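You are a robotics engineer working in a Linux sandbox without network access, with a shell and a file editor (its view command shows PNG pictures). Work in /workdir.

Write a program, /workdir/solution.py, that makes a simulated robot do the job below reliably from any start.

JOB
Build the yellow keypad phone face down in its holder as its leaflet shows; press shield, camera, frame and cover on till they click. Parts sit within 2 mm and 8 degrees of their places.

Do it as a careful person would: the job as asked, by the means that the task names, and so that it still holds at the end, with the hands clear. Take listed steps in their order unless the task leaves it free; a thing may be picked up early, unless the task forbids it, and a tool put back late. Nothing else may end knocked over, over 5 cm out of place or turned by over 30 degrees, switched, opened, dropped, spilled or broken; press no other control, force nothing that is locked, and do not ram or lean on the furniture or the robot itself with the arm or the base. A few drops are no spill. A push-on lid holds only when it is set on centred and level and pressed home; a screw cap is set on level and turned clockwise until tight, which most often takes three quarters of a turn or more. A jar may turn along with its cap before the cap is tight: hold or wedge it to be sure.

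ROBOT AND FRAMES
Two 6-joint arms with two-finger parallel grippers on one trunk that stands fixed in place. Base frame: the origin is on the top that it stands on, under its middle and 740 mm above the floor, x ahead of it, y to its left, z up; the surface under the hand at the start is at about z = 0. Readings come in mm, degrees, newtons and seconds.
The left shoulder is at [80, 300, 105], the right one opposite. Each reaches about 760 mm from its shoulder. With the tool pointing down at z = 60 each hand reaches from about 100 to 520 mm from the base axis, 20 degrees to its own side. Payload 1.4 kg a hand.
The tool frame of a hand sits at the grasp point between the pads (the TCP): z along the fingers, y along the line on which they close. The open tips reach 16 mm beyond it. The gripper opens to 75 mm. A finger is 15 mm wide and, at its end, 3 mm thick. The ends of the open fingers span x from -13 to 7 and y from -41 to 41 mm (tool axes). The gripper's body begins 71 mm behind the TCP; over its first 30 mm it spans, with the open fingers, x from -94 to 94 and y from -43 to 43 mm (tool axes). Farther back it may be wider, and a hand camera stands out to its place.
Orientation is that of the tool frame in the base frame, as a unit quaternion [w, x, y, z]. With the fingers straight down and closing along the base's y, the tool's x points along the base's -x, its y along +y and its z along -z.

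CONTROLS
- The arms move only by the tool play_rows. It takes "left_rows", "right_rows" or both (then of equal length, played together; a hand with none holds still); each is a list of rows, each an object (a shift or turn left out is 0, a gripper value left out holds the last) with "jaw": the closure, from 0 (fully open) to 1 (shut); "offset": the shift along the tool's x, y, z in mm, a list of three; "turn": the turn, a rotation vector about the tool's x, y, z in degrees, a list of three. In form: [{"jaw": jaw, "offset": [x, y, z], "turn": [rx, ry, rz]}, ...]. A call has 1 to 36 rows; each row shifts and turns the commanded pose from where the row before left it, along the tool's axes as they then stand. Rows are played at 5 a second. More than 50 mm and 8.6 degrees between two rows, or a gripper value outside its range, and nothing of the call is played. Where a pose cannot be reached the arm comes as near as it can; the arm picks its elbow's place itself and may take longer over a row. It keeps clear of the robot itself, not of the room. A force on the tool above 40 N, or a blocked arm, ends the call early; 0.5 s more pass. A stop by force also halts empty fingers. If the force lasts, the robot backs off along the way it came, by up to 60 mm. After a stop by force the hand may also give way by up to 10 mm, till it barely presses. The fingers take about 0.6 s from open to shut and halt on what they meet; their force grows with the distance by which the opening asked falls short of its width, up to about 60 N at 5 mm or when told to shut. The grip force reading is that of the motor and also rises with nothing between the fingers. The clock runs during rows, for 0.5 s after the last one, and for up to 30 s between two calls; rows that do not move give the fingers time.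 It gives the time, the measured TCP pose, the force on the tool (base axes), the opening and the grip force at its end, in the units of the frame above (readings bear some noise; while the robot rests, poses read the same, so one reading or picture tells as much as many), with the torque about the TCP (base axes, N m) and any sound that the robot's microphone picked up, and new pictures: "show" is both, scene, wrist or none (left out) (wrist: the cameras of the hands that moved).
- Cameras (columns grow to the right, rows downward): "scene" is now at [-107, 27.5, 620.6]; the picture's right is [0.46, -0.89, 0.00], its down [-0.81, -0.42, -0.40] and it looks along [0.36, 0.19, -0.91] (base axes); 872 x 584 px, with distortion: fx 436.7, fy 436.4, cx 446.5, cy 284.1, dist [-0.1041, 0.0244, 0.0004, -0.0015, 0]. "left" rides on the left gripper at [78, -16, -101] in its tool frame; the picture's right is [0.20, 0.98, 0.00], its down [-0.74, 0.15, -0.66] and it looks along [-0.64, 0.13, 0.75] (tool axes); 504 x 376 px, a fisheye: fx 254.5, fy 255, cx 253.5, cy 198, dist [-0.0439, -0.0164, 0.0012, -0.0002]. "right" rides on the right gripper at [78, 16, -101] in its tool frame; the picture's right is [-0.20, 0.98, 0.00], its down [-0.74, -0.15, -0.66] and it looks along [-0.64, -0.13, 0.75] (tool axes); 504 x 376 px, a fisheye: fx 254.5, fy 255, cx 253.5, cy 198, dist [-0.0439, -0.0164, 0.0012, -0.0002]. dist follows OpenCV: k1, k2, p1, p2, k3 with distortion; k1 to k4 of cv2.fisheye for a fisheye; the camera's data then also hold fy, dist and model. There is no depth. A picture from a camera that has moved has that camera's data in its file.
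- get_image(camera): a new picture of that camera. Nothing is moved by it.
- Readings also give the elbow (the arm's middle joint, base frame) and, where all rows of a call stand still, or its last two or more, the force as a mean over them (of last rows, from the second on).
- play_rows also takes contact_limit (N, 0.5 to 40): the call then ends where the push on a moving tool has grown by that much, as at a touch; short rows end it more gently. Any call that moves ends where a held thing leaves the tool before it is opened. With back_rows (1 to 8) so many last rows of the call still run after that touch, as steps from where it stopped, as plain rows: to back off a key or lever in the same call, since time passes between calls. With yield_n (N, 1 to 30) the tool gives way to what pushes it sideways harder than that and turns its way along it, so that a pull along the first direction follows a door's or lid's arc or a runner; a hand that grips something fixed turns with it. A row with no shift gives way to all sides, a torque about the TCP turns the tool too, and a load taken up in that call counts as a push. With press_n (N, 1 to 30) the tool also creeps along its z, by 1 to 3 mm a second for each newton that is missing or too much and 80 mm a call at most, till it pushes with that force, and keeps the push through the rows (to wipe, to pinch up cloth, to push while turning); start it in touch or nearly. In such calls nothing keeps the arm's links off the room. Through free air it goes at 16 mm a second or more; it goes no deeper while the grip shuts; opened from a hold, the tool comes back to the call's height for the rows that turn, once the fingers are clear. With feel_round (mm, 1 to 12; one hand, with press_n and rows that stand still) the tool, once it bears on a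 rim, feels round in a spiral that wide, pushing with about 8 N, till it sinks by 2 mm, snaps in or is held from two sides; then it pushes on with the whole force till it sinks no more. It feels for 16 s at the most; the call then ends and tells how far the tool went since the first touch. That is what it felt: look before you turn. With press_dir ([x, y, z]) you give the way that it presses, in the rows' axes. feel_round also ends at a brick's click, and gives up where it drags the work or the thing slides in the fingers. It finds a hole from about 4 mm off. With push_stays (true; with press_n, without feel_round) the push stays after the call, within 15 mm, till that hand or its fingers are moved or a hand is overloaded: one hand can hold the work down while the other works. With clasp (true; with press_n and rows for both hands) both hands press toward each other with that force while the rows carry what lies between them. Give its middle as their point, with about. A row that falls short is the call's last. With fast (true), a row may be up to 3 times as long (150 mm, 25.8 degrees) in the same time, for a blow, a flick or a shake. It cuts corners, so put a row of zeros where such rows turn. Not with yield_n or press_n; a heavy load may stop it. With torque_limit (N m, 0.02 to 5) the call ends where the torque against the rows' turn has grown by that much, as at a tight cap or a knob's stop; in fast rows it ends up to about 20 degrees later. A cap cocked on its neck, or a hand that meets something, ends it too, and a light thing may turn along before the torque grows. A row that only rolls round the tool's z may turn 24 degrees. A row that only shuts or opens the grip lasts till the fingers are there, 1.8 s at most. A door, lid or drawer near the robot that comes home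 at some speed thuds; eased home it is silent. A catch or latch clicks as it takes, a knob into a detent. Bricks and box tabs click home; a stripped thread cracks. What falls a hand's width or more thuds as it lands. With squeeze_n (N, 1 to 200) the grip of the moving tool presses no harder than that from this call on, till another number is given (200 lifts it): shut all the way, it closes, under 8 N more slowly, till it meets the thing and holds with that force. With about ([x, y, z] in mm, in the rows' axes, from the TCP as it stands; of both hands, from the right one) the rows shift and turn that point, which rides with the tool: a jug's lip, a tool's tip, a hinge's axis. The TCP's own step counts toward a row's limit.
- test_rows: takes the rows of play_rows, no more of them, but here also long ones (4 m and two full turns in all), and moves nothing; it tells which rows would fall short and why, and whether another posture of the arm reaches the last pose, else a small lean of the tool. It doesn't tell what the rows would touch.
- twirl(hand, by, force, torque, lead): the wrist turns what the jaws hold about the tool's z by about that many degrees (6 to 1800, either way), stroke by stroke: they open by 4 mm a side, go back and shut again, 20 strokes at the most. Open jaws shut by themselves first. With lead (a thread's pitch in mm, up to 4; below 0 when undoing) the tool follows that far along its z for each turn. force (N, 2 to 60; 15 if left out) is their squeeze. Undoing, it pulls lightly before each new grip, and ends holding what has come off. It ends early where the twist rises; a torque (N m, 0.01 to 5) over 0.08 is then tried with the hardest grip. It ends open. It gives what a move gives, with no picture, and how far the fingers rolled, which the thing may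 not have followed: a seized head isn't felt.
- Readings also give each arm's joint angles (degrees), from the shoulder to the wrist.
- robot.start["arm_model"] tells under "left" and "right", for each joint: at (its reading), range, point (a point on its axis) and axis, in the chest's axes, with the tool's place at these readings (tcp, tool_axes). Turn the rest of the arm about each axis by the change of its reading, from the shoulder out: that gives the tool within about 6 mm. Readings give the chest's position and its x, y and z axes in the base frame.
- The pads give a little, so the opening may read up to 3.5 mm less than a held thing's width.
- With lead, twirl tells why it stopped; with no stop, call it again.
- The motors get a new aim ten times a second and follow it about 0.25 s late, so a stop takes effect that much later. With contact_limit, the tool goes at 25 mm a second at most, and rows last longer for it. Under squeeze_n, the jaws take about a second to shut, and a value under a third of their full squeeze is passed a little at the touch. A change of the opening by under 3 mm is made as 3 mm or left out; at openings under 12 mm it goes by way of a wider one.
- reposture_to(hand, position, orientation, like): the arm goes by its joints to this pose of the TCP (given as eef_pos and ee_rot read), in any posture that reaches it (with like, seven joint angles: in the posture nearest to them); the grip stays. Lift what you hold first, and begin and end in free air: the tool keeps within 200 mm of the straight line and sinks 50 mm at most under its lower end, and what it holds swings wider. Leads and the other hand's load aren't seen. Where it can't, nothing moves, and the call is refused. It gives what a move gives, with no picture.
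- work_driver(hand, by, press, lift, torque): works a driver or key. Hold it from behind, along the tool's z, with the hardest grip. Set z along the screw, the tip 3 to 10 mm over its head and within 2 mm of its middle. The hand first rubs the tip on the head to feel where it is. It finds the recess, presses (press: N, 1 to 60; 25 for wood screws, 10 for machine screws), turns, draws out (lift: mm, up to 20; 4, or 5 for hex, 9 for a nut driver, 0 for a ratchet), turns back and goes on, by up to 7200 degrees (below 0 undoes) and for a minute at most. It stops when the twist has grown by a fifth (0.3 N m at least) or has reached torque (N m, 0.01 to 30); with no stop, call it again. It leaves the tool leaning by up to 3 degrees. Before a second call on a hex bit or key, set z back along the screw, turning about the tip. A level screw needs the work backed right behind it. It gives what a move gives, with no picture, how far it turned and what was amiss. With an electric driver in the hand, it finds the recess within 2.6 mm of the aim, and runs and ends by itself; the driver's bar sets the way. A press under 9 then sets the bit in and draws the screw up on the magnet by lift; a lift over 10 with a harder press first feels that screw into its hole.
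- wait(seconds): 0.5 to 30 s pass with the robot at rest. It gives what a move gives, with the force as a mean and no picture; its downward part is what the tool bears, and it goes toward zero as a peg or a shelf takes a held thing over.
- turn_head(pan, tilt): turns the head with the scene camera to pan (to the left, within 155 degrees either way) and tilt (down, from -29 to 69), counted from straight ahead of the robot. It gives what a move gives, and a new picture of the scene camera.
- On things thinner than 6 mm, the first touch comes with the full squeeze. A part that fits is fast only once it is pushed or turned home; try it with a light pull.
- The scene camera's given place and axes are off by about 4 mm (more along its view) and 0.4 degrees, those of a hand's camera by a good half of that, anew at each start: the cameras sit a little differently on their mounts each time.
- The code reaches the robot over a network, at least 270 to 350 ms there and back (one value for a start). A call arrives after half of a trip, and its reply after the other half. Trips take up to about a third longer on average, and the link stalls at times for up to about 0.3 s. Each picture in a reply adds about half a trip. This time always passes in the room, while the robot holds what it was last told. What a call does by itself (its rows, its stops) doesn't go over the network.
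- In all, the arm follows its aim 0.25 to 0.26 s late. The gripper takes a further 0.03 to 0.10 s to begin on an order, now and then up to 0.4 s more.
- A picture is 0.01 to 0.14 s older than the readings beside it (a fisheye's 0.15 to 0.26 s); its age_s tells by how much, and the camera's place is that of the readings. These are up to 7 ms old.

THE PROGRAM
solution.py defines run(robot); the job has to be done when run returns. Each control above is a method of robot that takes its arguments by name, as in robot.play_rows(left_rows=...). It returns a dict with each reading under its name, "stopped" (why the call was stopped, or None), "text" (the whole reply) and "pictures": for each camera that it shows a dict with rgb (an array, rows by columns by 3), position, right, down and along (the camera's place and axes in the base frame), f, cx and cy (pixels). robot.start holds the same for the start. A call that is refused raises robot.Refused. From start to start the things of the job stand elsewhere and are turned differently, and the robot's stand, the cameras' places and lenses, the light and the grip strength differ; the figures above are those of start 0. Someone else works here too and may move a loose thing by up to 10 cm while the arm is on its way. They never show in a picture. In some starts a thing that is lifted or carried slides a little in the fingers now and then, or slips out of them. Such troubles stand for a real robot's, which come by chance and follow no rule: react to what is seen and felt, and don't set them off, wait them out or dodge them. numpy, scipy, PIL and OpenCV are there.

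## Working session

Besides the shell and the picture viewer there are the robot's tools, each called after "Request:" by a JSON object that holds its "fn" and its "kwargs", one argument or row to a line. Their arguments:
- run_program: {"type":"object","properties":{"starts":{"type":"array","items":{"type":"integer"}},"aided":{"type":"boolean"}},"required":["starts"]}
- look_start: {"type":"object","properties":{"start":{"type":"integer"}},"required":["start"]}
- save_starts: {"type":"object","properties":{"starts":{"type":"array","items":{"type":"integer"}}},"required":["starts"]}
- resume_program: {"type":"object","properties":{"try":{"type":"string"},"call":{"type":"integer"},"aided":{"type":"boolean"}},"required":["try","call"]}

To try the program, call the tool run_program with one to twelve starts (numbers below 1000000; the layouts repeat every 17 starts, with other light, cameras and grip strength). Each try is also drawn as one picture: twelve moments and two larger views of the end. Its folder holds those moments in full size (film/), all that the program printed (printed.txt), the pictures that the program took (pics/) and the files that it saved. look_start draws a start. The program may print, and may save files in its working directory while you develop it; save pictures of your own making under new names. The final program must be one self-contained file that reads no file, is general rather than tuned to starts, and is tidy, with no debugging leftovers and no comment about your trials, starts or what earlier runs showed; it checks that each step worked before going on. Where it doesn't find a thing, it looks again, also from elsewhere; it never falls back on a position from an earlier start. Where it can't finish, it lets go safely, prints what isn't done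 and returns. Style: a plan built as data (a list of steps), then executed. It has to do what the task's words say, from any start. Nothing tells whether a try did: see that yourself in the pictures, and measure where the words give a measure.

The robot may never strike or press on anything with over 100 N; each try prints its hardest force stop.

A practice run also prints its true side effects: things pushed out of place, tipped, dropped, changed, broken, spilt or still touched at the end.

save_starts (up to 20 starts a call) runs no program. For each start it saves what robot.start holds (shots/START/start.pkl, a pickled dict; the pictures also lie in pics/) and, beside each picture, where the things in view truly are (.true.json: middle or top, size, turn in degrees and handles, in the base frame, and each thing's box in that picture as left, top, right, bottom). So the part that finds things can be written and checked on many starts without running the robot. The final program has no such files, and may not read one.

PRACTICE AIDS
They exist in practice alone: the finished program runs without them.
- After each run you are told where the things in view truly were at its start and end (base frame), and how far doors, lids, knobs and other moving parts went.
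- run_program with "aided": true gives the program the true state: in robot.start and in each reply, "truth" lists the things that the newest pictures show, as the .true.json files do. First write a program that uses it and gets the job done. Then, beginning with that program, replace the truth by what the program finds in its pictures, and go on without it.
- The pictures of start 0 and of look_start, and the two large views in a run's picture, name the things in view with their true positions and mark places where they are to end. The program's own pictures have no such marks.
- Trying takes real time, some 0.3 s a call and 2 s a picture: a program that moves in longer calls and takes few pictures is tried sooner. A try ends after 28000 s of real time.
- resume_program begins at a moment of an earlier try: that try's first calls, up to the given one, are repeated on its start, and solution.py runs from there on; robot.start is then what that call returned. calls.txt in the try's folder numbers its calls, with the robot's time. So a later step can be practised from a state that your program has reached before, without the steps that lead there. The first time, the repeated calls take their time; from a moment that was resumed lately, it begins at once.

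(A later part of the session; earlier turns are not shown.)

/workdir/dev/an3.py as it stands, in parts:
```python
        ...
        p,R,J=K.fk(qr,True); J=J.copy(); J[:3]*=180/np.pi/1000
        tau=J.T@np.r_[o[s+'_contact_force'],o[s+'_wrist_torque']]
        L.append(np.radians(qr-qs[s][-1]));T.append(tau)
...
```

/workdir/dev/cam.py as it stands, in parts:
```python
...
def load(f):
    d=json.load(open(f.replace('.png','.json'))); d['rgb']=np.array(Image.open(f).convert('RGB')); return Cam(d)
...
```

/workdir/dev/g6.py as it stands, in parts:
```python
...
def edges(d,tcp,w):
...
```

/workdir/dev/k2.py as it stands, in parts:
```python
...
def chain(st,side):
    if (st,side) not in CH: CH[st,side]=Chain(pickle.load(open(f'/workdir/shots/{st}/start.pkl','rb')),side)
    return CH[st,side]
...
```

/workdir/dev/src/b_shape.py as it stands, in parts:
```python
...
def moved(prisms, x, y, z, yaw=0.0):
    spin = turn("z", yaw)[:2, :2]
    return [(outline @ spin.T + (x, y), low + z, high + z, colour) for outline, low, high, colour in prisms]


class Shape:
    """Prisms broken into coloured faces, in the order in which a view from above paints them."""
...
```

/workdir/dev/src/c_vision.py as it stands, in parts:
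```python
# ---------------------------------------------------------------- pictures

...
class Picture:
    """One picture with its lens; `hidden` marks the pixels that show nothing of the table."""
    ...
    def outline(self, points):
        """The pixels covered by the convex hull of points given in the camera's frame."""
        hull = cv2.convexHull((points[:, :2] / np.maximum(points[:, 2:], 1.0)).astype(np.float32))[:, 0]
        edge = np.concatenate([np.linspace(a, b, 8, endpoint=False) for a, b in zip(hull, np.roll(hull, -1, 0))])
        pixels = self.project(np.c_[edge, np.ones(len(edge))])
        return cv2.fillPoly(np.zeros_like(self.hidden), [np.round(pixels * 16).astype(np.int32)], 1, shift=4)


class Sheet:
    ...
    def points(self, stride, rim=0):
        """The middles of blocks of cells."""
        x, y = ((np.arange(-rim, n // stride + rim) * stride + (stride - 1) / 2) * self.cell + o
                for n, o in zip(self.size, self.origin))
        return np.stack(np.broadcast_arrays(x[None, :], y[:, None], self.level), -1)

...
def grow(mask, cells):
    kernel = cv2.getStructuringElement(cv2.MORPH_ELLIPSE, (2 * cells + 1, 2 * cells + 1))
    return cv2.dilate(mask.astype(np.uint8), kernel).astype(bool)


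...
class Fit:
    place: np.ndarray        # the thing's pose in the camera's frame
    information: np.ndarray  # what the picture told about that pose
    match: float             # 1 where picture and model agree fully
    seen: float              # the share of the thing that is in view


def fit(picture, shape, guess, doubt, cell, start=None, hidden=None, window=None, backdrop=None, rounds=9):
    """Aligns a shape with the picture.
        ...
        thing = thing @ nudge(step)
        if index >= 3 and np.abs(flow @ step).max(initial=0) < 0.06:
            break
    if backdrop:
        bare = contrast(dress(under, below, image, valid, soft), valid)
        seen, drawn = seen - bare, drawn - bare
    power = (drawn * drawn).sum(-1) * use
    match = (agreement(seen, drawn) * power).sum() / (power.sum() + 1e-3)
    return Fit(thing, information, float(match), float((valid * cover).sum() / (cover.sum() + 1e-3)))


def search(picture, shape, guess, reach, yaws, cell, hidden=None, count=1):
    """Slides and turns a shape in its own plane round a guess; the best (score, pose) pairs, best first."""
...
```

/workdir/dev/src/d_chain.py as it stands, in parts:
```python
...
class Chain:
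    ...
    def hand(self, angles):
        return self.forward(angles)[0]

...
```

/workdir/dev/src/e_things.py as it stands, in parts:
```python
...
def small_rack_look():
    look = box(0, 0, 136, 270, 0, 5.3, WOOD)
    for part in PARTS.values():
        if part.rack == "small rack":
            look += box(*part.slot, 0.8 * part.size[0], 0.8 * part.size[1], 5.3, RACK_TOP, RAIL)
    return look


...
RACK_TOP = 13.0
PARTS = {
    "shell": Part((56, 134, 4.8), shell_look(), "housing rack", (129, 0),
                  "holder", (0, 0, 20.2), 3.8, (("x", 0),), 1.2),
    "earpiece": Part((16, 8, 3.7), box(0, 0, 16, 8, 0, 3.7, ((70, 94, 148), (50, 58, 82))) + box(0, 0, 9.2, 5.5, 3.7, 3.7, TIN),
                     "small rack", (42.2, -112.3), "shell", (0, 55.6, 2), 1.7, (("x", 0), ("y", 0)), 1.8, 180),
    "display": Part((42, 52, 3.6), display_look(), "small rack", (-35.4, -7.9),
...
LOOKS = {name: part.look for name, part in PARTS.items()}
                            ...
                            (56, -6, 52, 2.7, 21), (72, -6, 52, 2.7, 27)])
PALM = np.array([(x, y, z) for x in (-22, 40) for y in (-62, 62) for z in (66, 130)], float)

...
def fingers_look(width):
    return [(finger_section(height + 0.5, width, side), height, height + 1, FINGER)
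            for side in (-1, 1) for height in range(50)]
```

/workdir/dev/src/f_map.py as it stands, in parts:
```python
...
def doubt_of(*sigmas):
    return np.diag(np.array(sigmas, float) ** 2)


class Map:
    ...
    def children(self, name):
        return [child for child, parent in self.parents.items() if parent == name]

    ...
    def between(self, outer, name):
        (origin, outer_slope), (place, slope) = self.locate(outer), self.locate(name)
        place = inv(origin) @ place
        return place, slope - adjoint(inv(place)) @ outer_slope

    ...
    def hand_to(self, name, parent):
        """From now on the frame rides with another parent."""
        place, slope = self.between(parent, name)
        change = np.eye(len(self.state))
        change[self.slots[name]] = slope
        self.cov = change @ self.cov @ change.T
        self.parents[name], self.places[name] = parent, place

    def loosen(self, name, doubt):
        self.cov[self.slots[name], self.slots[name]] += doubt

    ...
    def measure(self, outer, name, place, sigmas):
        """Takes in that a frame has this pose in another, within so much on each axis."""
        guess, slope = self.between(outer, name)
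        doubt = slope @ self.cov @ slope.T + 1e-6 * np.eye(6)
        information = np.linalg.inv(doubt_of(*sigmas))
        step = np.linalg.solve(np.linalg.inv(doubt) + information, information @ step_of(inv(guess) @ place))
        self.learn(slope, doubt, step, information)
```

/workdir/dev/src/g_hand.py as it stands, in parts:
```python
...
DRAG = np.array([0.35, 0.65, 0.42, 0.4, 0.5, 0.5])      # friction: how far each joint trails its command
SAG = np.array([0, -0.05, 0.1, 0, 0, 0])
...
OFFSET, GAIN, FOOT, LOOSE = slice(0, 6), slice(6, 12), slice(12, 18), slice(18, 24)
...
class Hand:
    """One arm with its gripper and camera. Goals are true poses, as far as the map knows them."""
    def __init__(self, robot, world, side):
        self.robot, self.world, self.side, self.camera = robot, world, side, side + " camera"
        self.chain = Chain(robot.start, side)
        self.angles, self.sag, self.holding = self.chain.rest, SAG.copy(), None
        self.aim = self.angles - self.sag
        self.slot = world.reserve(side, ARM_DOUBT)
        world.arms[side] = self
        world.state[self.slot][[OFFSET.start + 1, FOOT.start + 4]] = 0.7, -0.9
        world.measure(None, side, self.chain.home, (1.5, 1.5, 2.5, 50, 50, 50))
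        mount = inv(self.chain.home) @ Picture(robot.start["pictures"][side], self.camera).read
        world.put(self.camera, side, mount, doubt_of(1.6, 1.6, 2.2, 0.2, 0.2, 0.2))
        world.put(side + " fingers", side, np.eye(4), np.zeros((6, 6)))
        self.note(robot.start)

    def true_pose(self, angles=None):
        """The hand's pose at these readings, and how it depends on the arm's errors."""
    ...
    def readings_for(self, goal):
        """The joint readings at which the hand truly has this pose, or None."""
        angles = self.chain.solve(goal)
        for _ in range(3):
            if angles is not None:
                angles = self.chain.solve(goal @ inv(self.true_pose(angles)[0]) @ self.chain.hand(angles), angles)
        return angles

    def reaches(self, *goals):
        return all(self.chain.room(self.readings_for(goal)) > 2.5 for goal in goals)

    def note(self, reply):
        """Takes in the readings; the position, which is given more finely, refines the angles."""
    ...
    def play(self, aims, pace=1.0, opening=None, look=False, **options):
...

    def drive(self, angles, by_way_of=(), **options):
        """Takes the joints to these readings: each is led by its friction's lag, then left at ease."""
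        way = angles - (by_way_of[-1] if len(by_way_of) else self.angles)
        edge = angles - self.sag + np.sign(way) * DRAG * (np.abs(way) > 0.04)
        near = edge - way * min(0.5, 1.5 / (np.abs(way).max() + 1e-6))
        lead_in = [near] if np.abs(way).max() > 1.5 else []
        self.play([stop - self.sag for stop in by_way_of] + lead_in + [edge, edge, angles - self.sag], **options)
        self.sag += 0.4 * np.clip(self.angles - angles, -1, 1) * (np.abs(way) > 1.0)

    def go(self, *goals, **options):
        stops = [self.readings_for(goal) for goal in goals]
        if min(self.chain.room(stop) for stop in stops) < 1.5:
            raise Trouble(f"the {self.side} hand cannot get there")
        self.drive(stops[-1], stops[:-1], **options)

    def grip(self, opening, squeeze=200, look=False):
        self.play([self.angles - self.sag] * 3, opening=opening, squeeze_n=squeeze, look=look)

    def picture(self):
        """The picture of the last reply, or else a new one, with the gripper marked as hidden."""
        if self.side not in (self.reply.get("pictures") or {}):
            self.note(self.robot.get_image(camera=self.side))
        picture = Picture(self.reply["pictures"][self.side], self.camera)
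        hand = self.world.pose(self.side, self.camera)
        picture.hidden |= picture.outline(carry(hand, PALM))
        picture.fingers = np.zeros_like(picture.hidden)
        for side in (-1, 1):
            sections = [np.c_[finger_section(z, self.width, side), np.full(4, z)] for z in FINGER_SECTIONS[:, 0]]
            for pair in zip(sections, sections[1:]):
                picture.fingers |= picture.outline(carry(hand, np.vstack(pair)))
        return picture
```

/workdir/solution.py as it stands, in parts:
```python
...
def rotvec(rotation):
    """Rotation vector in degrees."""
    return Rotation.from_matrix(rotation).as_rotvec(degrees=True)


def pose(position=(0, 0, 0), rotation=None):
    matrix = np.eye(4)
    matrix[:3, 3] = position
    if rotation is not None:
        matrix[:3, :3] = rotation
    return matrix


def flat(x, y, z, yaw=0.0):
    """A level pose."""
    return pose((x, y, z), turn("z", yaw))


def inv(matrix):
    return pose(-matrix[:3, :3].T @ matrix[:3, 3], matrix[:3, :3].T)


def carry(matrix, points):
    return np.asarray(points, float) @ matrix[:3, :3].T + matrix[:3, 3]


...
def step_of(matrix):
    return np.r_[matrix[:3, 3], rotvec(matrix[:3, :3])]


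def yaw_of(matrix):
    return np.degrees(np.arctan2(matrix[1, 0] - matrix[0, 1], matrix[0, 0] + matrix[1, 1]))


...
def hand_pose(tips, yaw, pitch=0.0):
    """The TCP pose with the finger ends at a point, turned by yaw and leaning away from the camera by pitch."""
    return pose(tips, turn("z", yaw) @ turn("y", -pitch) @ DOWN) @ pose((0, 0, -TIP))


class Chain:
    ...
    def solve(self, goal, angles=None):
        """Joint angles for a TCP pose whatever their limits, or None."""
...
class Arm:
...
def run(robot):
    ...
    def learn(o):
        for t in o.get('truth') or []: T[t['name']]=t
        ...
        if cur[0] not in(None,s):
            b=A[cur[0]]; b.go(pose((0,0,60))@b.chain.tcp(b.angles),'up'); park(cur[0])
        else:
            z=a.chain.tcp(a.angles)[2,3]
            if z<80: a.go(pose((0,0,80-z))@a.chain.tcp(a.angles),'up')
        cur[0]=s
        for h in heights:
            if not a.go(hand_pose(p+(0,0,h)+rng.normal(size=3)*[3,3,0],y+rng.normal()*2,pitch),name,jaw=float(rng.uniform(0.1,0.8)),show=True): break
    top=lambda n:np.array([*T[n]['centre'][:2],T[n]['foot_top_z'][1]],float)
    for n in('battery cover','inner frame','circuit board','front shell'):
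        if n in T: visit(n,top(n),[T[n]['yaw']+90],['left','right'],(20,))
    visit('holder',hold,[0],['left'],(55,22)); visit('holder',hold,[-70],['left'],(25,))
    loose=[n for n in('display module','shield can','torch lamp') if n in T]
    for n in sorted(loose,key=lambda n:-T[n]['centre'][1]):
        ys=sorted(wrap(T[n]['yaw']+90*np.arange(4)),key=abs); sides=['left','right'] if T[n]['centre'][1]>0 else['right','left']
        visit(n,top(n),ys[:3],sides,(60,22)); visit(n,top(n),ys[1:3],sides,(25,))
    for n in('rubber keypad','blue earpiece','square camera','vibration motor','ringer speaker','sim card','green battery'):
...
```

View /workdir/tmp/a.png

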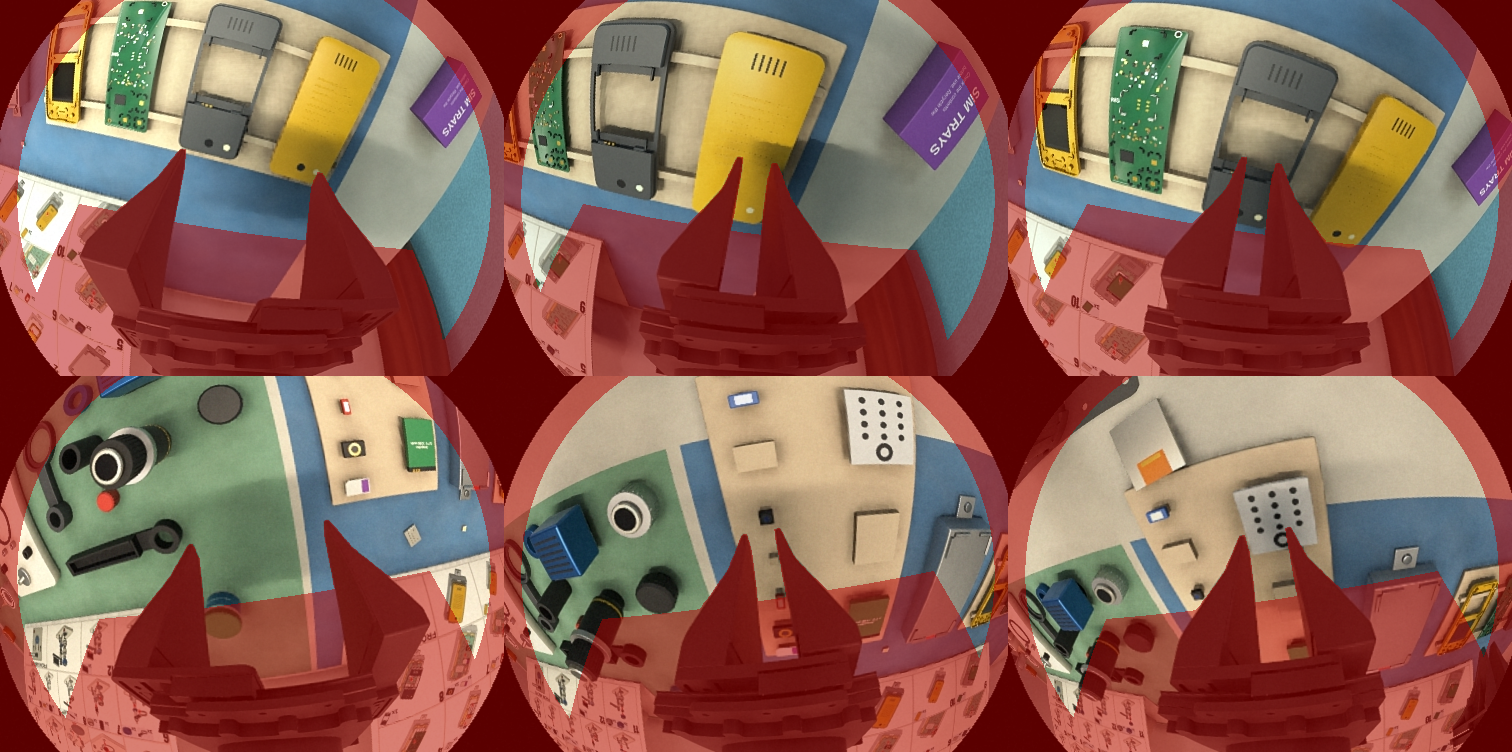

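```bash
cd /workdir/dev; python - <<'EOF'
s=open('src/e_things.py').read()
s=s.replace("for x in (-22, 40) for y in (-62, 62) for z in (66, 130)","for x in (10, 45) for y in (-52, 52) for z in (70, 125)")
open('src/e_things.py','w').write(s)
s=open('src/g_hand.py').read()
s=s.replace("self.angles, self.sag, self.holding = self.chain.rest, SAG.copy(), None","self.angles, self.sag, self.drag, self.holding = self.chain.rest, SAG.copy(), DRAG.copy(), None")
a=s.index("    def drive("); b=s.index("    def go(")
s=s[:a]+'''    def drive(self, angles, by_way_of=(), **options):
        """Takes the joints to these readings: each is led by its friction's lag, then left at ease."""
        way = angles - (by_way_of[-1] if len(by_way_of) else self.angles)
        far, moving = np.abs(way) > 1.0, np.abs(way) > 0.04
        edge = angles - self.sag + np.sign(way) * self.drag * moving
        lead_in = [edge - way * min(0.5, 1.5 / np.abs(way).max())] if np.abs(way).max() > 1.5 else []
        self.play([stop - self.sag for stop in by_way_of] + lead_in + [edge, edge, angles - self.sag], **options)
        miss = np.clip(self.angles - angles, -0.8, 0.8) * moving
        self.sag += miss * np.where(far, 0.5, 0.3)
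        self.drag += np.where(far, 0.3 * (DRAG - self.drag), -0.3 * miss * np.sign(way))

    def changes_for(self, goal, joints):
        """How four joints must change to bring the hand to the goal's position and yaw, and their effect."""
        angles = self.angles.copy()
        for _ in range(3):
            place, slope = self.true_pose(angles)
            slope = np.vstack([place[:3, :3] @ slope[:3, OFFSET], place[2, :3] @ slope[3:, OFFSET]])
            error = np.r_[goal[:3, 3] - place[:3, 3], rotvec(goal[:3, :3] @ place[:3, :3].T)[2]]
            angles[joints] += np.linalg.solve(slope[:, joints], error)
        return angles - self.angles, slope

    def line_up(self, goal, within, yaw_within):
        """Trims the wrist till the shoulder alone would lower the hand onto the goal. Returns what it still misses."""
        for tries in range(8, -1, -1):
            change, slope = self.changes_for(goal, [1, 3, 4, 5])
            shifts = np.linalg.norm(slope[:2], axis=0) * np.abs(change)
            wanted = np.array([0, 0, 0, shifts[3] > within, shifts[4] > within, abs(change[5]) > yaw_within])
            if not wanted.any() or not tries:
                return np.hypot(shifts[3], shifts[4])
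            self.drive(self.angles + change * wanted)

    def shoulder_for(self, rise):
        """The readings at which the shoulder alone has raised the hand by so much."""
        place, slope = self.true_pose()
        return self.angles + np.eye(6)[1] * rise / (place[2, :3] @ slope[:3, 1])

'''+s[b:]
open('src/g_hand.py','w').write(s)
EOF
cat > src/h_sight.py <<'EOF'
# ---------------------------------------------------------------- looking

VIEW_DOUBT = doubt_of(0.12, 0.12, 0.2, 0.12, 0.12, 0.06)     # what no single picture can get better than


def assemble(world, name, without=None):
    """The prisms of a thing with all that lies on it."""
    prisms = list(LOOKS[name])
    for child in world.children(name):
        if child != without:
            place = world.places[child]
            prisms += moved(assemble(world, child, without), *place[:3, 3], yaw_of(place))
    return prisms


def root_of(world, name):
    """The thing at the bottom of the stack in which a thing lies."""
    return root_of(world, world.parents[name]) if world.parents[name] in LOOKS else name


def cover_of(world, picture, name):
    """The pixels that a thing may cover."""
    shape = Shape(assemble(world, name))
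    corners = [(x, y, z) for x in (shape.low[0] - 1, shape.high[0] + 1) for y in (shape.low[1] - 1, shape.high[1] + 1)
               for z in (0, shape.high[2])]
    return picture.outline(carry(world.pose(name, picture.camera), corners))


def observe(world, picture, name, hidden, without=None, least=0.5):
    """Aligns a thing's model with a picture and, if they match, tells the map. Returns the fit."""
    shape = Shape(assemble(world, name, without))
    guess, slope = world.between(picture.camera, name)
    doubt = slope @ world.cov @ slope.T + VIEW_DOUBT
    eye = inv(guess)[:3, 3]
    low, high = np.maximum(shape.low, eye - 1.7 * eye[2]), np.minimum(shape.high, eye + 1.7 * eye[2])
    if eye[2] < 20 or (high - low)[:2].min() < 4:
        return Fit(guess, np.zeros((6, 6)), 0.0, 0.0)
    pixel = np.linalg.norm(eye - np.clip(eye * (1, 1, 0), low + (high - low) / 4, high - (high - low) / 4)) / picture.focal[0]
    cell = max(0.7 * pixel, np.sqrt(np.prod((high - low)[:2]) / 60000))
    if without:
        hidden = hidden | cover_of(world, picture, without)
    root = root_of(world, name)
    backdrop = None if root == name else (Shape(assemble(world, root, name)), world.pose(root, picture.camera))
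    start, reach = guess, 3 * np.sqrt(doubt[0, 0] + doubt[1, 1] + doubt[2, 2] / 2)
    if reach > 9 * cell:
        turns = 2 * np.sqrt(doubt[5, 5]) * np.linspace(-1, 1, 5) if doubt[5, 5] > 2 else [0]
        for _, start in search(picture, shape, guess, reach, turns, max(2 * cell, reach / 30), hidden):
            pass
    if reach > 4 * cell:
        start = fit(picture, shape, guess, doubt, 2 * cell, start, hidden, (low, high), backdrop, 6).place
    found = fit(picture, shape, guess, doubt, cell, start, hidden, (low, high), backdrop)
    step = step_of(inv(guess) @ found.place)
    found.surprise = np.sqrt(step @ np.linalg.solve(doubt, step))
    if found.match > least and found.seen > 0.15 and found.surprise < 7:
        world.learn(slope, doubt, step, found.information)
    return found


def observe_fingers(world, hand):
    """Learns how the hand's camera sits on its mount from the look of the empty fingers."""
    picture, shape = hand.picture(), Shape(fingers_look(hand.width), 0)
    guess, slope = world.between(hand.camera, hand.side + " fingers")
    doubt = slope @ world.cov @ slope.T + doubt_of(0.15, 0.1, 0.25, 0.02, 0.02, 0.02)
    window = ((-10, -hand.width / 2 - 12), (42, hand.width / 2 + 12))
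    found = fit(picture, shape, guess, doubt, 1.2, window=window)
    found = fit(picture, shape, guess, doubt, 0.5, found.place, window=window)
    if found.match > 0.8:
        world.learn(slope, doubt, step_of(inv(guess) @ found.place), found.information)
    return found
EOF
cat > x_dev.py <<'EOF'
# ---- development harness
import pickle, time, traceback, copy
np.set_printoptions(linewidth=220,suppress=True,precision=2)
NAMES={'shell':'front shell','keypad':'rubber keypad','display':'display module','earpiece':'blue earpiece','board':'circuit board','lamp':'torch lamp','motor':'vibration motor','speaker':'ringer speaker','sim':'sim card','battery':'green battery','shield':'shield can','camera':'square camera','frame':'inner frame','cover':'battery cover'}
LOG=[]; TRUTH={}; LINES=[]
def slim(o):
    d={k:v for k,v in o.items() if k!='pictures'}
    d['pictures']={c:dict(p,rgb=cv2.imencode('.png',np.asarray(p['rgb']))[1].tobytes()) for c,p in (o.get('pictures') or {}).items()}
    return d
def say(*a):
    LINES.append('[%d] '%(len(LOG))+' '.join(('%.2f'%x if isinstance(x,float) else str(x)) for x in a))
class Spy:
    def __init__(s,robot):
        s._r=robot; s.start=robot.start; s.Refused=robot.Refused; LOG.append(('start',{},slim(robot.start))); s._t(robot.start)
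    def _t(s,o):
        for t in o.get('truth') or []: TRUTH[t['name']]=t
    def __getattr__(s,n):
        def f(**k):
            o=getattr(s._r,n)(**k); LOG.append((n,k,slim(o))); s._t(o); return o
        return f
OBS=[]
_observe=observe
def observe(world,picture,name,hidden,without=None,**k):
    g=world.pose(name,picture.camera); snap=(dict(world.parents),dict(world.places))
    f=_observe(world,picture,name,hidden,without,**k)
    OBS.append(dict(i=len(LOG)-1,camera=picture.camera,name=name,without=without,guess=g,fit=(f.place,f.information,f.match,f.seen),snap=snap,root=world.pose(root_of(world,name),picture.camera),hidden=np.packbits(hidden)))
    say('   see',name,'m',f.match,'v',f.seen,'s',float(getattr(f,'surprise',0)),step_of(inv(g)@f.place))
    return f
def finish():
    open('lines.txt','w').write('\n'.join(LINES)+'\n'); pickle.dump((LOG,OBS),open('log.pkl','wb'))
def tpose(t): return flat(*t['centre'][:2],t['foot_top_z'][0],t['yaw'])
EOF
cat > x_one.py <<'EOF'
def raised(place,dz): return pose((0,0,dz))@place
def hold_pose(part,axis,offset,way,pitch):
    yaw=(90 if axis=='x' else 0)+(180 if way else 0); p=np.radians(pitch)
    middle=-6.4+min(5.5,0.5*min(part.size[2]-part.tips,3)/max(np.tan(p),1e-3))
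    at=np.array([0,offset,0.] if axis=='x' else [offset,0,0.])+(0,0,part.tips+(middle+6.4)*np.sin(p))
    return hand_pose(at,yaw,pitch)@pose((-middle,0,0))
def run(real):
    robot=Spy(real)
    try: experiment(robot)
    except Exception: print(traceback.format_exc()[-900:])
    finish()
def experiment(robot):
    W=Map(); H={s:Hand(robot,W,s) for s in('left','right')}; sg={'left':1,'right':-1}
    def park(h):
        up=[raised(h.place,max(0,110-h.place[2,3]))]; up=up if h.reaches(*up) else [raised(h.place,40)]
        h.go(*up,hand_pose((260,sg[h.side]*460,150),sg[h.side]*40,25))
    for h in H.values():
        say('fingers',observe_fingers(W,h).match); park(h)
        for w in(45,18): h.grip(w,look=True); say('fingers',observe_fingers(W,h).match,step_of(W.places[h.camera])[:3])
    o=robot.turn_head(pan=0,tilt=62); p=Picture(o['pictures']['scene'],'scene'); W.put('scene',None,p.read,doubt_of(4,4,5,.4,.4,.4))
    for name in('holder','housing rack','small rack'):
        W.put(name,None,flat(340,0,0,-90),doubt_of(10,10,.2,.05,.05,4))
    for n,part in PARTS.items():
        if n not in('display','shield','lamp'): W.put(n,part.rack,flat(*part.slot,RACK_TOP),doubt_of(.4,.4,.1,.2,.2,.7))
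    for name in('holder','housing rack','small rack'):
        r=search(p,Shape(assemble(W,name)),W.pose(name,'scene'),420,np.arange(-24,25,4) if name!='holder' else [-4,0,4],3.0,count=2)
        say('search',name,[(round(s,2),(W.pose('scene')@t)[:2,3]) for s,t in r]); t=W.pose('scene')@r[0][1]
        W.put(name,None,flat(*t[:2,3],0,yaw_of(t)),doubt_of(10,10,.2,.05,.05,3)); observe(W,p,name,p.hidden,least=0.35)
    def look(h,name):
        p=h.picture(); hid=grow(p.fingers,2).astype(np.uint8)
        if h.holding: observe(W,p,h.holding,grow(p.fingers,1).astype(np.uint8)); hid=hid|cover_of(W,p,h.holding); say('  in hand',step_of(inv(h.hold)@W.pose(h.side,h.holding)))
        if name is None: return
        root=root_of(W,name)
        if root!=name: observe(W,p,root,hid,without=name if root=='holder' else None)
        return observe(W,p,name,hid)
    cur=[None]
    def travel(h,goal,**k):
        if cur[0] not in(None,h): park(cur[0])
        cur[0]=h; z=max(55,goal[2,3]); here=h.place; stops=[]
        if here[2,3]<z-5: stops.append(raised(here,z-here[2,3]))
        stops.append(raised(goal,max(z,min(here[2,3],110))-goal[2,3]))
        if not h.reaches(stops[-1]): stops[-1]=raised(goal,z-goal[2,3])
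        h.go(*stops,goal,**k)
    def err(h,goal): return np.r_[h.place[:3,3]-goal[:3,3],rotvec(h.place[:3,:3]@goal[:3,:3].T)]
    for name in ORDER:
        part=PARTS[name]; say('=====',name)
        if name not in W.parents:
            t=TRUTH[NAMES[name]]; W.put(name,None,tpose(t)@pose((0,0,-t['foot_top_z'][0])),doubt_of(2,2,.2,.2,.2,2))
        def options():
            for pitch in range(0,36,5):
                for axis,offset in part.grips:
                    for h in H.values():
                        for way in(0,1):
                            for spin in(range(0,360,part.same) if name in('display','shield','lamp') else[0]):
                                hold=hold_pose(part,axis,offset,way,pitch); a=W.pose(name)@hold; b=W.pose(part.host)@flat(*part.seat,spin)@hold
                                if h.reaches(a,b,raised(a,55-a[2,3]),raised(b,60-b[2,3])): return h,hold,axis,spin,pitch
        h,hold,axis,spin,pitch=options(); h.hold=hold; width=part.size['xy'.index(axis)]; say(h.side,axis,spin,pitch)
        goal=lambda:W.pose(name)@hold
        travel(h,raised(goal(),30),opening=width+14,look=True); look(h,name)
        h.go(raised(goal(),14),look=True); look(h,name)
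        q=h.readings_for(goal()); q[1]-=(part.size[2]-part.tips+2.5)/(np.linalg.norm(goal()[:2,3]-h.chain.points[1,:2])*np.pi/180)
        h.drive(q,look=True); look(h,name)
        say('lined',h.line_up(goal(),0.5,0.6))
        for k in range(4):
            dz=goal()[2,3]-h.place[2,3]
            if -0.35<dz<0.35: break
            h.drive(h.shoulder_for(dz)); say('  down',err(h,goal()))
        h.grip(0,20); say('grip',h.width,width,h.reply[h.side+'_grasp_force'],err(h,goal()))
        W.hand_to(name,h.side); h.holding=name
        free,tight=(.25,3,.15,3,.7,5),(99,.05,99,.2,99,.2); ix=[0,1,2,3,4,5] if axis=='y' else[1,0,2,4,3,5]
        W.loosen(name,doubt_of(*np.array(free)[ix])); W.measure(h.side,name,inv(hold),np.array(tight)[ix])
        say('  in hand',step_of(inv(hold)@W.pose(h.side,name)))
        h.go(raised(h.place,25),look=True); look(h,None); say('width',h.width)
        goal=lambda:W.pose(part.host)@flat(*part.seat,spin)@W.pose(h.side,name)
        travel(h,raised(goal(),24),look=True); W.loosen(name,doubt_of(.2,.2,.2,.3,.3,.3)); look(h,part.host)
        h.go(raised(goal(),12),look=True); look(h,part.host)
        q=h.readings_for(raised(goal(),part.depth)); q[1]-=2.5/(np.linalg.norm(goal()[:2,3]-h.chain.points[1,:2])*np.pi/180)
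        h.drive(q,look=True); look(h,part.host)
        say('lined',h.line_up(raised(goal(),part.depth*0.7),0.2,0.25 if part.size[1]>40 else 0.6),err(h,goal()))
        sag,drag=h.sag.copy(),h.drag.copy()
        for extra in(1.5,3,5):
            h.drive(h.shoulder_for(goal()[2,3]-h.place[2,3]-extra)); h.sag,h.drag=sag.copy(),drag.copy(); say('  down',extra,err(h,goal()),h.reply[h.side+'_contact_force'],sounds(h.reply))
        look(h,part.host)
        h.grip(width+4); say('open',h.width,err(h,goal()),sounds(h.reply))
        W.hand_to(name,part.host); h.holding=None; say('left at',step_of(inv(flat(*part.seat,spin))@W.places[name]))
        W.put(name,part.host,flat(*part.seat,spin),doubt_of(.8,.8,.8,1.5,1.5,2))
        if part.host!='holder': W.loosen('shell',doubt_of(.3,.3,0,0,0,.2))
        h.drive(h.shoulder_for(5)); h.go(raised(h.place,10),opening=min(75,width+30),look=True); look(h,name)
        say('RESULT',name,step_of(inv(flat(*part.seat,spin))@W.places[name]),TRUTH.get(NAMES[name],{}).get('centre'),TRUTH.get(NAMES[name],{}).get('foot_top_z'),TRUTH.get(NAMES[name],{}).get('tilt'))
    park(cur[0])
def sounds(o): return [o.get(k) for k in o if 'sound' in k]
ORDER=['shell','earpiece','display','keypad','board']
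EOF
cat > mk.sh <<'EOF'
#!/bin/bash
cd /workdir/dev; python - "$@" <<'PY'
import glob,sys
open('../solution.py','w').write('\n\n'.join(open(f).read() for f in sorted(glob.glob('src/*.py'))+sys.argv[1:]))
PY
python -m py_compile ../solution.py
EOF
chmod +x mk.sh; sed -i 's/    seen: float              # the share of the thing that is in view/&\n    surprise: float = 0.0    # how far it lies from the guess, in standard deviations/' src/c_vision.py; ./mk.sh x_dev.py x_one.py
```

```text
(no output)
```

Request:
{"fn": "run_program", "kwargs": {
  "starts": [0],
  "aided": true
}}

```text
start 0: the program ran to its end; ended at 49 s after 24 calls; force stops 0; side effects: key shell is still touched; picture: runs/009_start0/film.png
truly, at the start (base frame, mm): front shell middle [295.0, 276.0, 18.0], turned -74.0 degrees; rubber keypad middle [273.0, 41.0, 16.0], turned -87.0 degrees; display module middle [162.0, 165.0, 2.0], turned -85.0 degrees; blue earpiece middle [255.0, -37.0, 15.0], turned -87.0 degrees; circuit board middle [271.0, 359.0, 15.0], turned -74.0 degrees; torch lamp middle [457.0, -27.0, 8.0], turned 88.0 degrees; vibration motor middle [405.0, -29.0, 16.0], turned -87.0 degrees; ringer speaker middle [445.0, -27.0, 15.0], turned -87.0 degrees; sim card middle [483.0, -25.0, 13.0], turned -87.0 degrees; green battery middle [441.0, 50.0, 16.0], turned -87.0 degrees; shield can middle [425.0, 242.0, 2.0], turned -6.0 degrees; square camera middle [330.0, -33.0, 15.0], turned -87.0 degrees; inner frame middle [247.0, 442.0, 18.0], turned -74.0 degrees; battery cover middle [222.0, 524.0, 17.0], turned -74.0 degrees; screen bracket middle [425.0, -264.0, 9.0], turned -90.0 degrees; dimmer knob middle [365.0, -242.0, 9.0], turned -90.0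 degrees
truly, at the end (base frame, mm): front shell middle [347.0, 171.0, 29.0], turned -90.0 degrees; rubber keypad middle [273.0, 41.0, 16.0], turned -87.0 degrees; display module middle [162.0, 165.0, 2.0], turned -85.0 degrees; blue earpiece middle [255.0, -37.0, 15.0], turned -87.0 degrees; circuit board middle [271.0, 359.0, 15.0], turned -74.0 degrees; vibration motor middle [405.0, -29.0, 16.0], turned -87.0 degrees; ringer speaker middle [445.0, -27.0, 15.0], turned -87.0 degrees; sim card middle [483.0, -25.0, 13.0], turned -87.0 degrees; green battery middle [441.0, 50.0, 16.0], turned -87.0 degrees; square camera middle [330.0, -33.0, 15.0], turned -87.0 degrees; inner frame middle [247.0, 442.0, 18.0], turned -74.0 degrees; battery cover middle [222.0, 524.0, 17.0], turned -74.0 degrees; small parts rack middle [365.0, 11.0, 7.0], turned -87.0 degrees; microscope base middle [330.0, -470.0, 20.0], turned -90.0 degrees; focus arm middle [296.0, -612.0, 20.0], turned -90.0 degrees; lamp bracket middle [297.0, -323.0, 10.0], turned -90.0 degrees
Traceback (most recent call last):
  File "solution.py", line 985, in run
    try: experiment(robot)
         ~~~~~~~~~~^^^^^^^
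  File "solution.py", line 1059, in experiment
    look(h,part.host)
    ~~~~^^^^^^^^^^^^^
  File "solution.py", line 1006, in look
    p=h.picture(); hid=grow(p.fingers,2).astype(np.uint8)
  File "solution.py", line 861, in picture
    self.note(self.robot.get_image(camera=self.side))
    ~~~~~~~~~^^^^^^^^^^^^^^^^^^^^^^^^^^^^^^^^^^^^^^^^
  File "solution.py", line 777, in note
    angles = np.array(reply[self.side + "_joint angles"])[self.chain.joints]
                      ~~~~~^^^^^^^^^^^^^^^^^^^^^^^^^^^^^
KeyError: 'left_joint angles'
```

```bash
cd /workdir/dev; cat ../runs/009_start0/lines.txt; python - <<'EOF'
s=open('src/g_hand.py').read()
s=s.replace('''        if self.side not in (self.reply.get("pictures") or {}):
            self.note(self.robot.get_image(camera=self.side))
        picture = Picture(self.reply["pictures"][self.side], self.camera)
''','''        reply = self.reply if self.side in (self.reply.get("pictures") or {}) else self.robot.get_image(camera=self.side)
        picture = Picture(reply["pictures"][self.side], self.camera)
''')
open('src/g_hand.py','w').write(s)
import pickle
L,O=pickle.load(open('../runs/009_start0/log.pkl','rb')); print(L[-2][2]['text']); print(L[-2][2].keys())
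EOF
```

```text
[1] fingers 0.92
[3] fingers 0.91 [-76.84 -20.36 113.26]
[4] fingers 0.86 [-76.67 -20.42 113.24]
[4] fingers 0.92
[6] fingers 0.88 [-78.23  16.55 115.56]
[7] fingers 0.82 [-78.12  16.48 115.54]
[8] search holder [(0.58, array([349., 171.])), (0.38, array([286., 171.]))]
[8]    see holder m 0.85 v 1.00 s 0.82 [-0.2  -0.72  4.46  0.08  0.11  0.3 ]
[8] search housing rack [(0.5, array([259., 399.])), (0.16, array([607., 222.]))]
[8]    see housing rack m 0.67 v 1.00 s 0.66 [-0.9  -0.45  1.29  0.01  0.11  0.69]
[8] search small rack [(0.54, array([367.,   9.])), (0.2, array([259.,   3.]))]
[8]    see small rack m 0.82 v 1.00 s 1.03 [-0.5   1.76 -0.75  0.05 -0.05 -0.61]
[8] ===== shell
[8] left x 0 0
[9]    see housing rack m 0.70 v 0.91 s 2.17 [ 0.05  7.81 -3.06  3.28 -0.34 -2.55]
[9]    see shell m 0.75 v 1.00 s 0.66 [-0.11 -0.    0.02  0.15 -0.05 -0.08]
[10]    see housing rack m 0.69 v 0.87 s 2.97 [-0.74  0.18  0.21 -0.01  0.13  0.14]
[10]    see shell m 0.74 v 1.00 s 1.73 [-0.2   0.25 -0.03  0.07 -0.2   0.04]
[11]    see housing rack m 0.72 v 0.86 s 1.61 [-0.24 -0.11 -0.05  0.05  0.02  0.1 ]
[11]    see shell m 0.73 v 1.00 s 1.17 [-0.08  0.09 -0.1   0.03 -0.16 -0.  ]
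[12] lined 0.06
[13]   down [-0.38 -0.48 -0.26 -0.07 -0.15  0.25]
[14] grip 55.70 56 4.80 [-0.39 -0.66 -0.16 -0.04 -0.13  0.18]
[14]   in hand [-0.56  0.   -0.16 -0.   -0.12  0.  ]
[15]    see shell m 0.58 v 0.98 s 1.11 [ 0.08 -0.13  0.19 -0.13 -0.15  0.05]
[15]   in hand [-0.46  0.01 -0.25  0.09 -0.25 -0.05]
[15] width 55.40
[16]    see shell m 0.70 v 0.99 s 0.74 [-0.04 -0.1   0.07  0.07 -0.12 -0.14]
[16]   in hand [-0.38 -0.02 -0.3   0.19 -0.19  0.08]
[16]    see holder m 0.88 v 0.13 s 1.92 [ 1.87 -0.75 -0.76  0.08 -0.04 -0.22]
[17]    see shell m 0.70 v 0.99 s 0.73 [-0.02 -0.02 -0.01  0.12 -0.01 -0.02]
[17]   in hand [-0.37 -0.03 -0.29  0.2  -0.13  0.09]
[17]    see holder m 0.87 v 0.12 s 1.82 [ 1.83 -1.06 -0.44  0.06 -0.06 -0.28]
[18]    see shell m 0.71 v 0.98 s 0.88 [-0.02  0.03  0.14 -0.07  0.04  0.03]
[18]   in hand [-0.38 -0.04 -0.34  0.18 -0.15  0.08]
[18]    see holder m 0.88 v 0.11 s 1.87 [ 1.78 -0.66 -0.8   0.08 -0.04 -0.2 ]
[21] lined 0.11 [ 0.88 -0.3   6.23 -0.26 -0.6   0.02]
[22]   down 1.50 [ 0.29 -0.26  3.8  -0.14 -0.28 -0.01] [-0.5, 1.0, 1.7] []
[23]   down 3 [ 0.34  0.82  3.74 -0.08 -0.12  0.18] [-3.1, 1.1, 2.1] []
[24]   down 5 [ 0.15  0.05  3.31 -0.01  0.27  0.2 ] [-2.7, 0.7, 3.1] []
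time: 48.0
left_eef_pos: [346.9, 164.8, 39.2]
left_ee_rot: [0.024, 0.016, 1.0, -0.004]
left_contact_force: [-2.7, 0.7, 3.1]
left_wrist_torque: [0.0, -0.09, 0.03]
left_width: 55.4
left_grasp_force: 17.0
left_joint angles: [22.7, 18.8, 0.0, 101.9, 56.5, 90.6, 20.9]
left_elbow: [157.1, 259.1, 355.1]
right_eef_pos: [254.3, -456.3, 165.6]
right_ee_rot: [0.201, 0.335, 0.917, -0.081]
right_contact_force: [-0.2, 0.1, 0.0]
right_wrist_torque: [0.0, 0.03, -0.02]
right_width: 17.9
right_grasp_force: 0.1
right_joint angles: [-38.0, -17.6, 0.0, 111.1, 61.6, 91.8, 1.9]
right_elbow: [13.0, -262.9, 356.9]
left joints allow a turn about the tool's z of: [140.0, -100.0]
chest position: [-0.0, -0.1, 105.0]
chest axes: [[1.0, 0.0, 0.0], [0.0, 1.0, 0.0], [0.0, 0.0, 1.0]]
head pan, tilt: [0.0, 62.0]
dict_keys(['stopped', 'text', 'time', 'left_eef_pos', 'left_ee_rot', 'left_contact_force', 'left_wrist_torque', 'left_width', 'left_grasp_force', 'left_joint angles', 'left_elbow', 'right_eef_pos', 'right_ee_rot', 'right_contact_force', 'right_wrist_torque', 'right_width', 'right_grasp_force', 'right_joint angles', 'right_elbow', "left joints allow a turn about the tool's z of", 'chest position', 'chest axes', 'head pan, tilt', 'truth', 'pictures'])
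```

```bash
cd /workdir/dev; python - <<'EOF'
s=open('src/c_vision.py').read()
s=s.replace('''    return Fit(thing, information, float(match), float((valid * cover).sum() / (cover.sum() + 1e-3)))''','''    edges = np.abs(np.gradient(colours, axis=(0, 1))).sum((0, 3)).clip(0, 60)
    return Fit(thing, information, float(match), float((valid * edges).sum() / (edges.sum() + 1e-3)))''').replace("the share of the thing that is in view","the share of the thing's edges that is in view")
open('src/c_vision.py','w').write(s)
s=open('x_one.py').read()
s=s.replace("    for name in ORDER:\n","    h=H['left' if W.pose('holder')[1,3]>-50 else 'right']; travel(h,hand_pose(W.pose('holder')[:3,3]+(35,0,55),0),look=True); look(h,'holder')\n    for name in ORDER:\n")
s=s.replace("def sounds(o): return [o.get(k) for k in o if 'sound' in k]","def sounds(o): return [l for l in o['text'].split('\\n') if not l.startswith(('left','right','time','chest','head'))]")
open('x_one.py','w').write(s)
EOF
./mk.sh x_dev.py x_one.py
```

```text
(no output)
```

Request:
{"fn": "run_program", "kwargs": {
  "starts": [0,9],
  "aided": true
}}

```text
start 0: the program ran to its end; ended at 218 s after 113 calls; force stops 0; side effects: none; picture: runs/010_start0/film.png
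truly, at the start (base frame, mm): front shell middle [295.0, 276.0, 18.0], turned -74.0 degrees; rubber keypad middle [273.0, 41.0, 16.0], turned -87.0 degrees; display module middle [162.0, 165.0, 2.0], turned -85.0 degrees; blue earpiece middle [255.0, -37.0, 15.0], turned -87.0 degrees; circuit board middle [271.0, 359.0, 15.0], turned -74.0 degrees; torch lamp middle [457.0, -27.0, 8.0], turned 88.0 degrees; vibration motor middle [405.0, -29.0, 16.0], turned -87.0 degrees; ringer speaker middle [445.0, -27.0, 15.0], turned -87.0 degrees; sim card middle [483.0, -25.0, 13.0], turned -87.0 degrees; green battery middle [441.0, 50.0, 16.0], turned -87.0 degrees; shield can middle [425.0, 242.0, 2.0], turned -6.0 degrees; square camera middle [330.0, -33.0, 15.0], turned -87.0 degrees; inner frame middle [247.0, 442.0, 18.0], turned -74.0 degrees; battery cover middle [222.0, 524.0, 17.0], turned -74.0 degrees; screen bracket middle [425.0, -264.0, 9.0], turned -90.0 degrees; dimmer knob middle [365.0, -242.0, 9.0], turned -90.0 degrees
truly, at the end (base frame, mm): front shell middle [345.0, 170.0, 27.0], turned -90.0 degrees; circuit board middle [345.0, 170.0, 29.0], turned -90.0 degrees; vibration motor middle [405.0, -29.0, 16.0], turned -87.0 degrees; ringer speaker middle [445.0, -27.0, 15.0], turned -87.0 degrees; sim card middle [483.0, -25.0, 13.0], turned -87.0 degrees; green battery middle [441.0, 50.0, 16.0], turned -87.0 degrees; shield can middle [425.0, 242.0, 2.0], turned -6.0 degrees; square camera middle [330.0, -33.0, 15.0], turned -87.0 degrees; inner frame middle [247.0, 442.0, 18.0], turned -74.0 degrees; battery cover middle [222.0, 524.0, 17.0], turned -74.0 degrees; housing rack middle [259.0, 400.0, 7.0], turned -74.0 degrees; microscope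 base middle [330.0, -470.0, 20.0], turned -90.0 degrees; focus arm middle [296.0, -612.0, 20.0], turned -90.0 degrees; lamp bracket middle [297.0, -323.0, 10.0], turned -90.0 degrees; spacer tube middle [305.0, -242.0, 23.0], turned -90.0 degrees; sim tray packet middle [305.0, 675.0, 14.0], turned -15.0 degrees

start 9: the program ran to its end; ended at 16 s after 7 calls; force stops 0; side effects: none; picture: runs/010_start9/film.png
truly, at the start (base frame, mm): front shell middle [411.0, 99.0, 18.0], turned -86.0 degrees; rubber keypad middle [174.0, -121.0, 16.0], turned -93.0 degrees; display module middle [224.0, 34.0, 2.0], turned -152.0 degrees; blue earpiece middle [149.0, -197.0, 15.0], turned -93.0 degrees; circuit board middle [405.0, 185.0, 15.0], turned -86.0 degrees; torch lamp middle [445.0, -80.0, 2.0], turned 87.0 degrees; vibration motor middle [299.0, -203.0, 16.0], turned -93.0 degrees; ringer speaker middle [338.0, -205.0, 15.0], turned -93.0 degrees; sim card middle [376.0, -207.0, 13.0], turned -93.0 degrees; green battery middle [342.0, -128.0, 16.0], turned -93.0 degrees; shield can middle [486.0, -42.0, 2.0], turned 74.0 degrees; square camera middle [224.0, -200.0, 15.0], turned -93.0 degrees; inner frame middle [398.0, 271.0, 18.0], turned -86.0 degrees; battery cover middle [392.0, 357.0, 17.0], turned -86.0 degrees; housing rack middle [402.0, 228.0, 7.0], turned -86.0 degrees; zoom lens middle [330.0, -372.0, 48.0], turned -90.0 degrees
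truly, at the end (base frame, mm): front shell middle [411.0, 99.0, 18.0], turned -86.0 degrees; rubber keypad middle [174.0, -121.0, 16.0], turned -93.0 degrees; display module middle [224.0, 34.0, 2.0], turned -152.0 degrees; blue earpiece middle [149.0, -197.0, 15.0], turned -93.0 degrees; circuit board middle [405.0, 185.0, 15.0], turned -86.0 degrees; vibration motor middle [299.0, -203.0, 16.0], turned -93.0 degrees; ringer speaker middle [338.0, -205.0, 15.0], turned -93.0 degrees; sim card middle [376.0, -207.0, 13.0], turned -93.0 degrees; green battery middle [342.0, -128.0, 16.0], turned -93.0 degrees; shield can middle [486.0, -42.0, 2.0], turned 74.0 degrees; square camera middle [224.0, -200.0, 15.0], turned -93.0 degrees; inner frame middle [398.0, 271.0, 18.0], turned -86.0 degrees; battery cover middle [392.0, 357.0, 17.0], turned -86.0 degrees; spacer tube middle [305.0, -442.0, 23.0], turned -90.0 degrees; zoom lens middle [330.0, -372.0, 48.0], turned -90.0 degrees; sim tray packet middle [305.0, 475.0, 14.0], turned -15.0 degrees
Traceback (most recent call last):
  File "solution.py", line 985, in run
    try: experiment(robot)
         ~~~~~~~~~~^^^^^^^
  File "solution.py", line 1021, in experiment
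    h=H['left' if W.pose('holder')[1,3]>-50 else 'right']; travel(h,hand_pose(W.pose('holder')[:3,3]+(35,0,55),0),look=True); look(h,'holder')
                                                           ~~~~~~^^^^^^^^^^^^^^^^^^^^^^^^^^^^^^^^^^^^^^^^^^^^^^^^^^^^^^^^^^^
  File "solution.py", line 1019, in travel
    h.go(*stops,goal,**k)
    ~~~~^^^^^^^^^^^^^^^^^
  File "solution.py", line 853, in go
    raise Trouble(f"the {self.side} hand cannot get there")
<run_path>.Trouble: the left hand cannot get there
```

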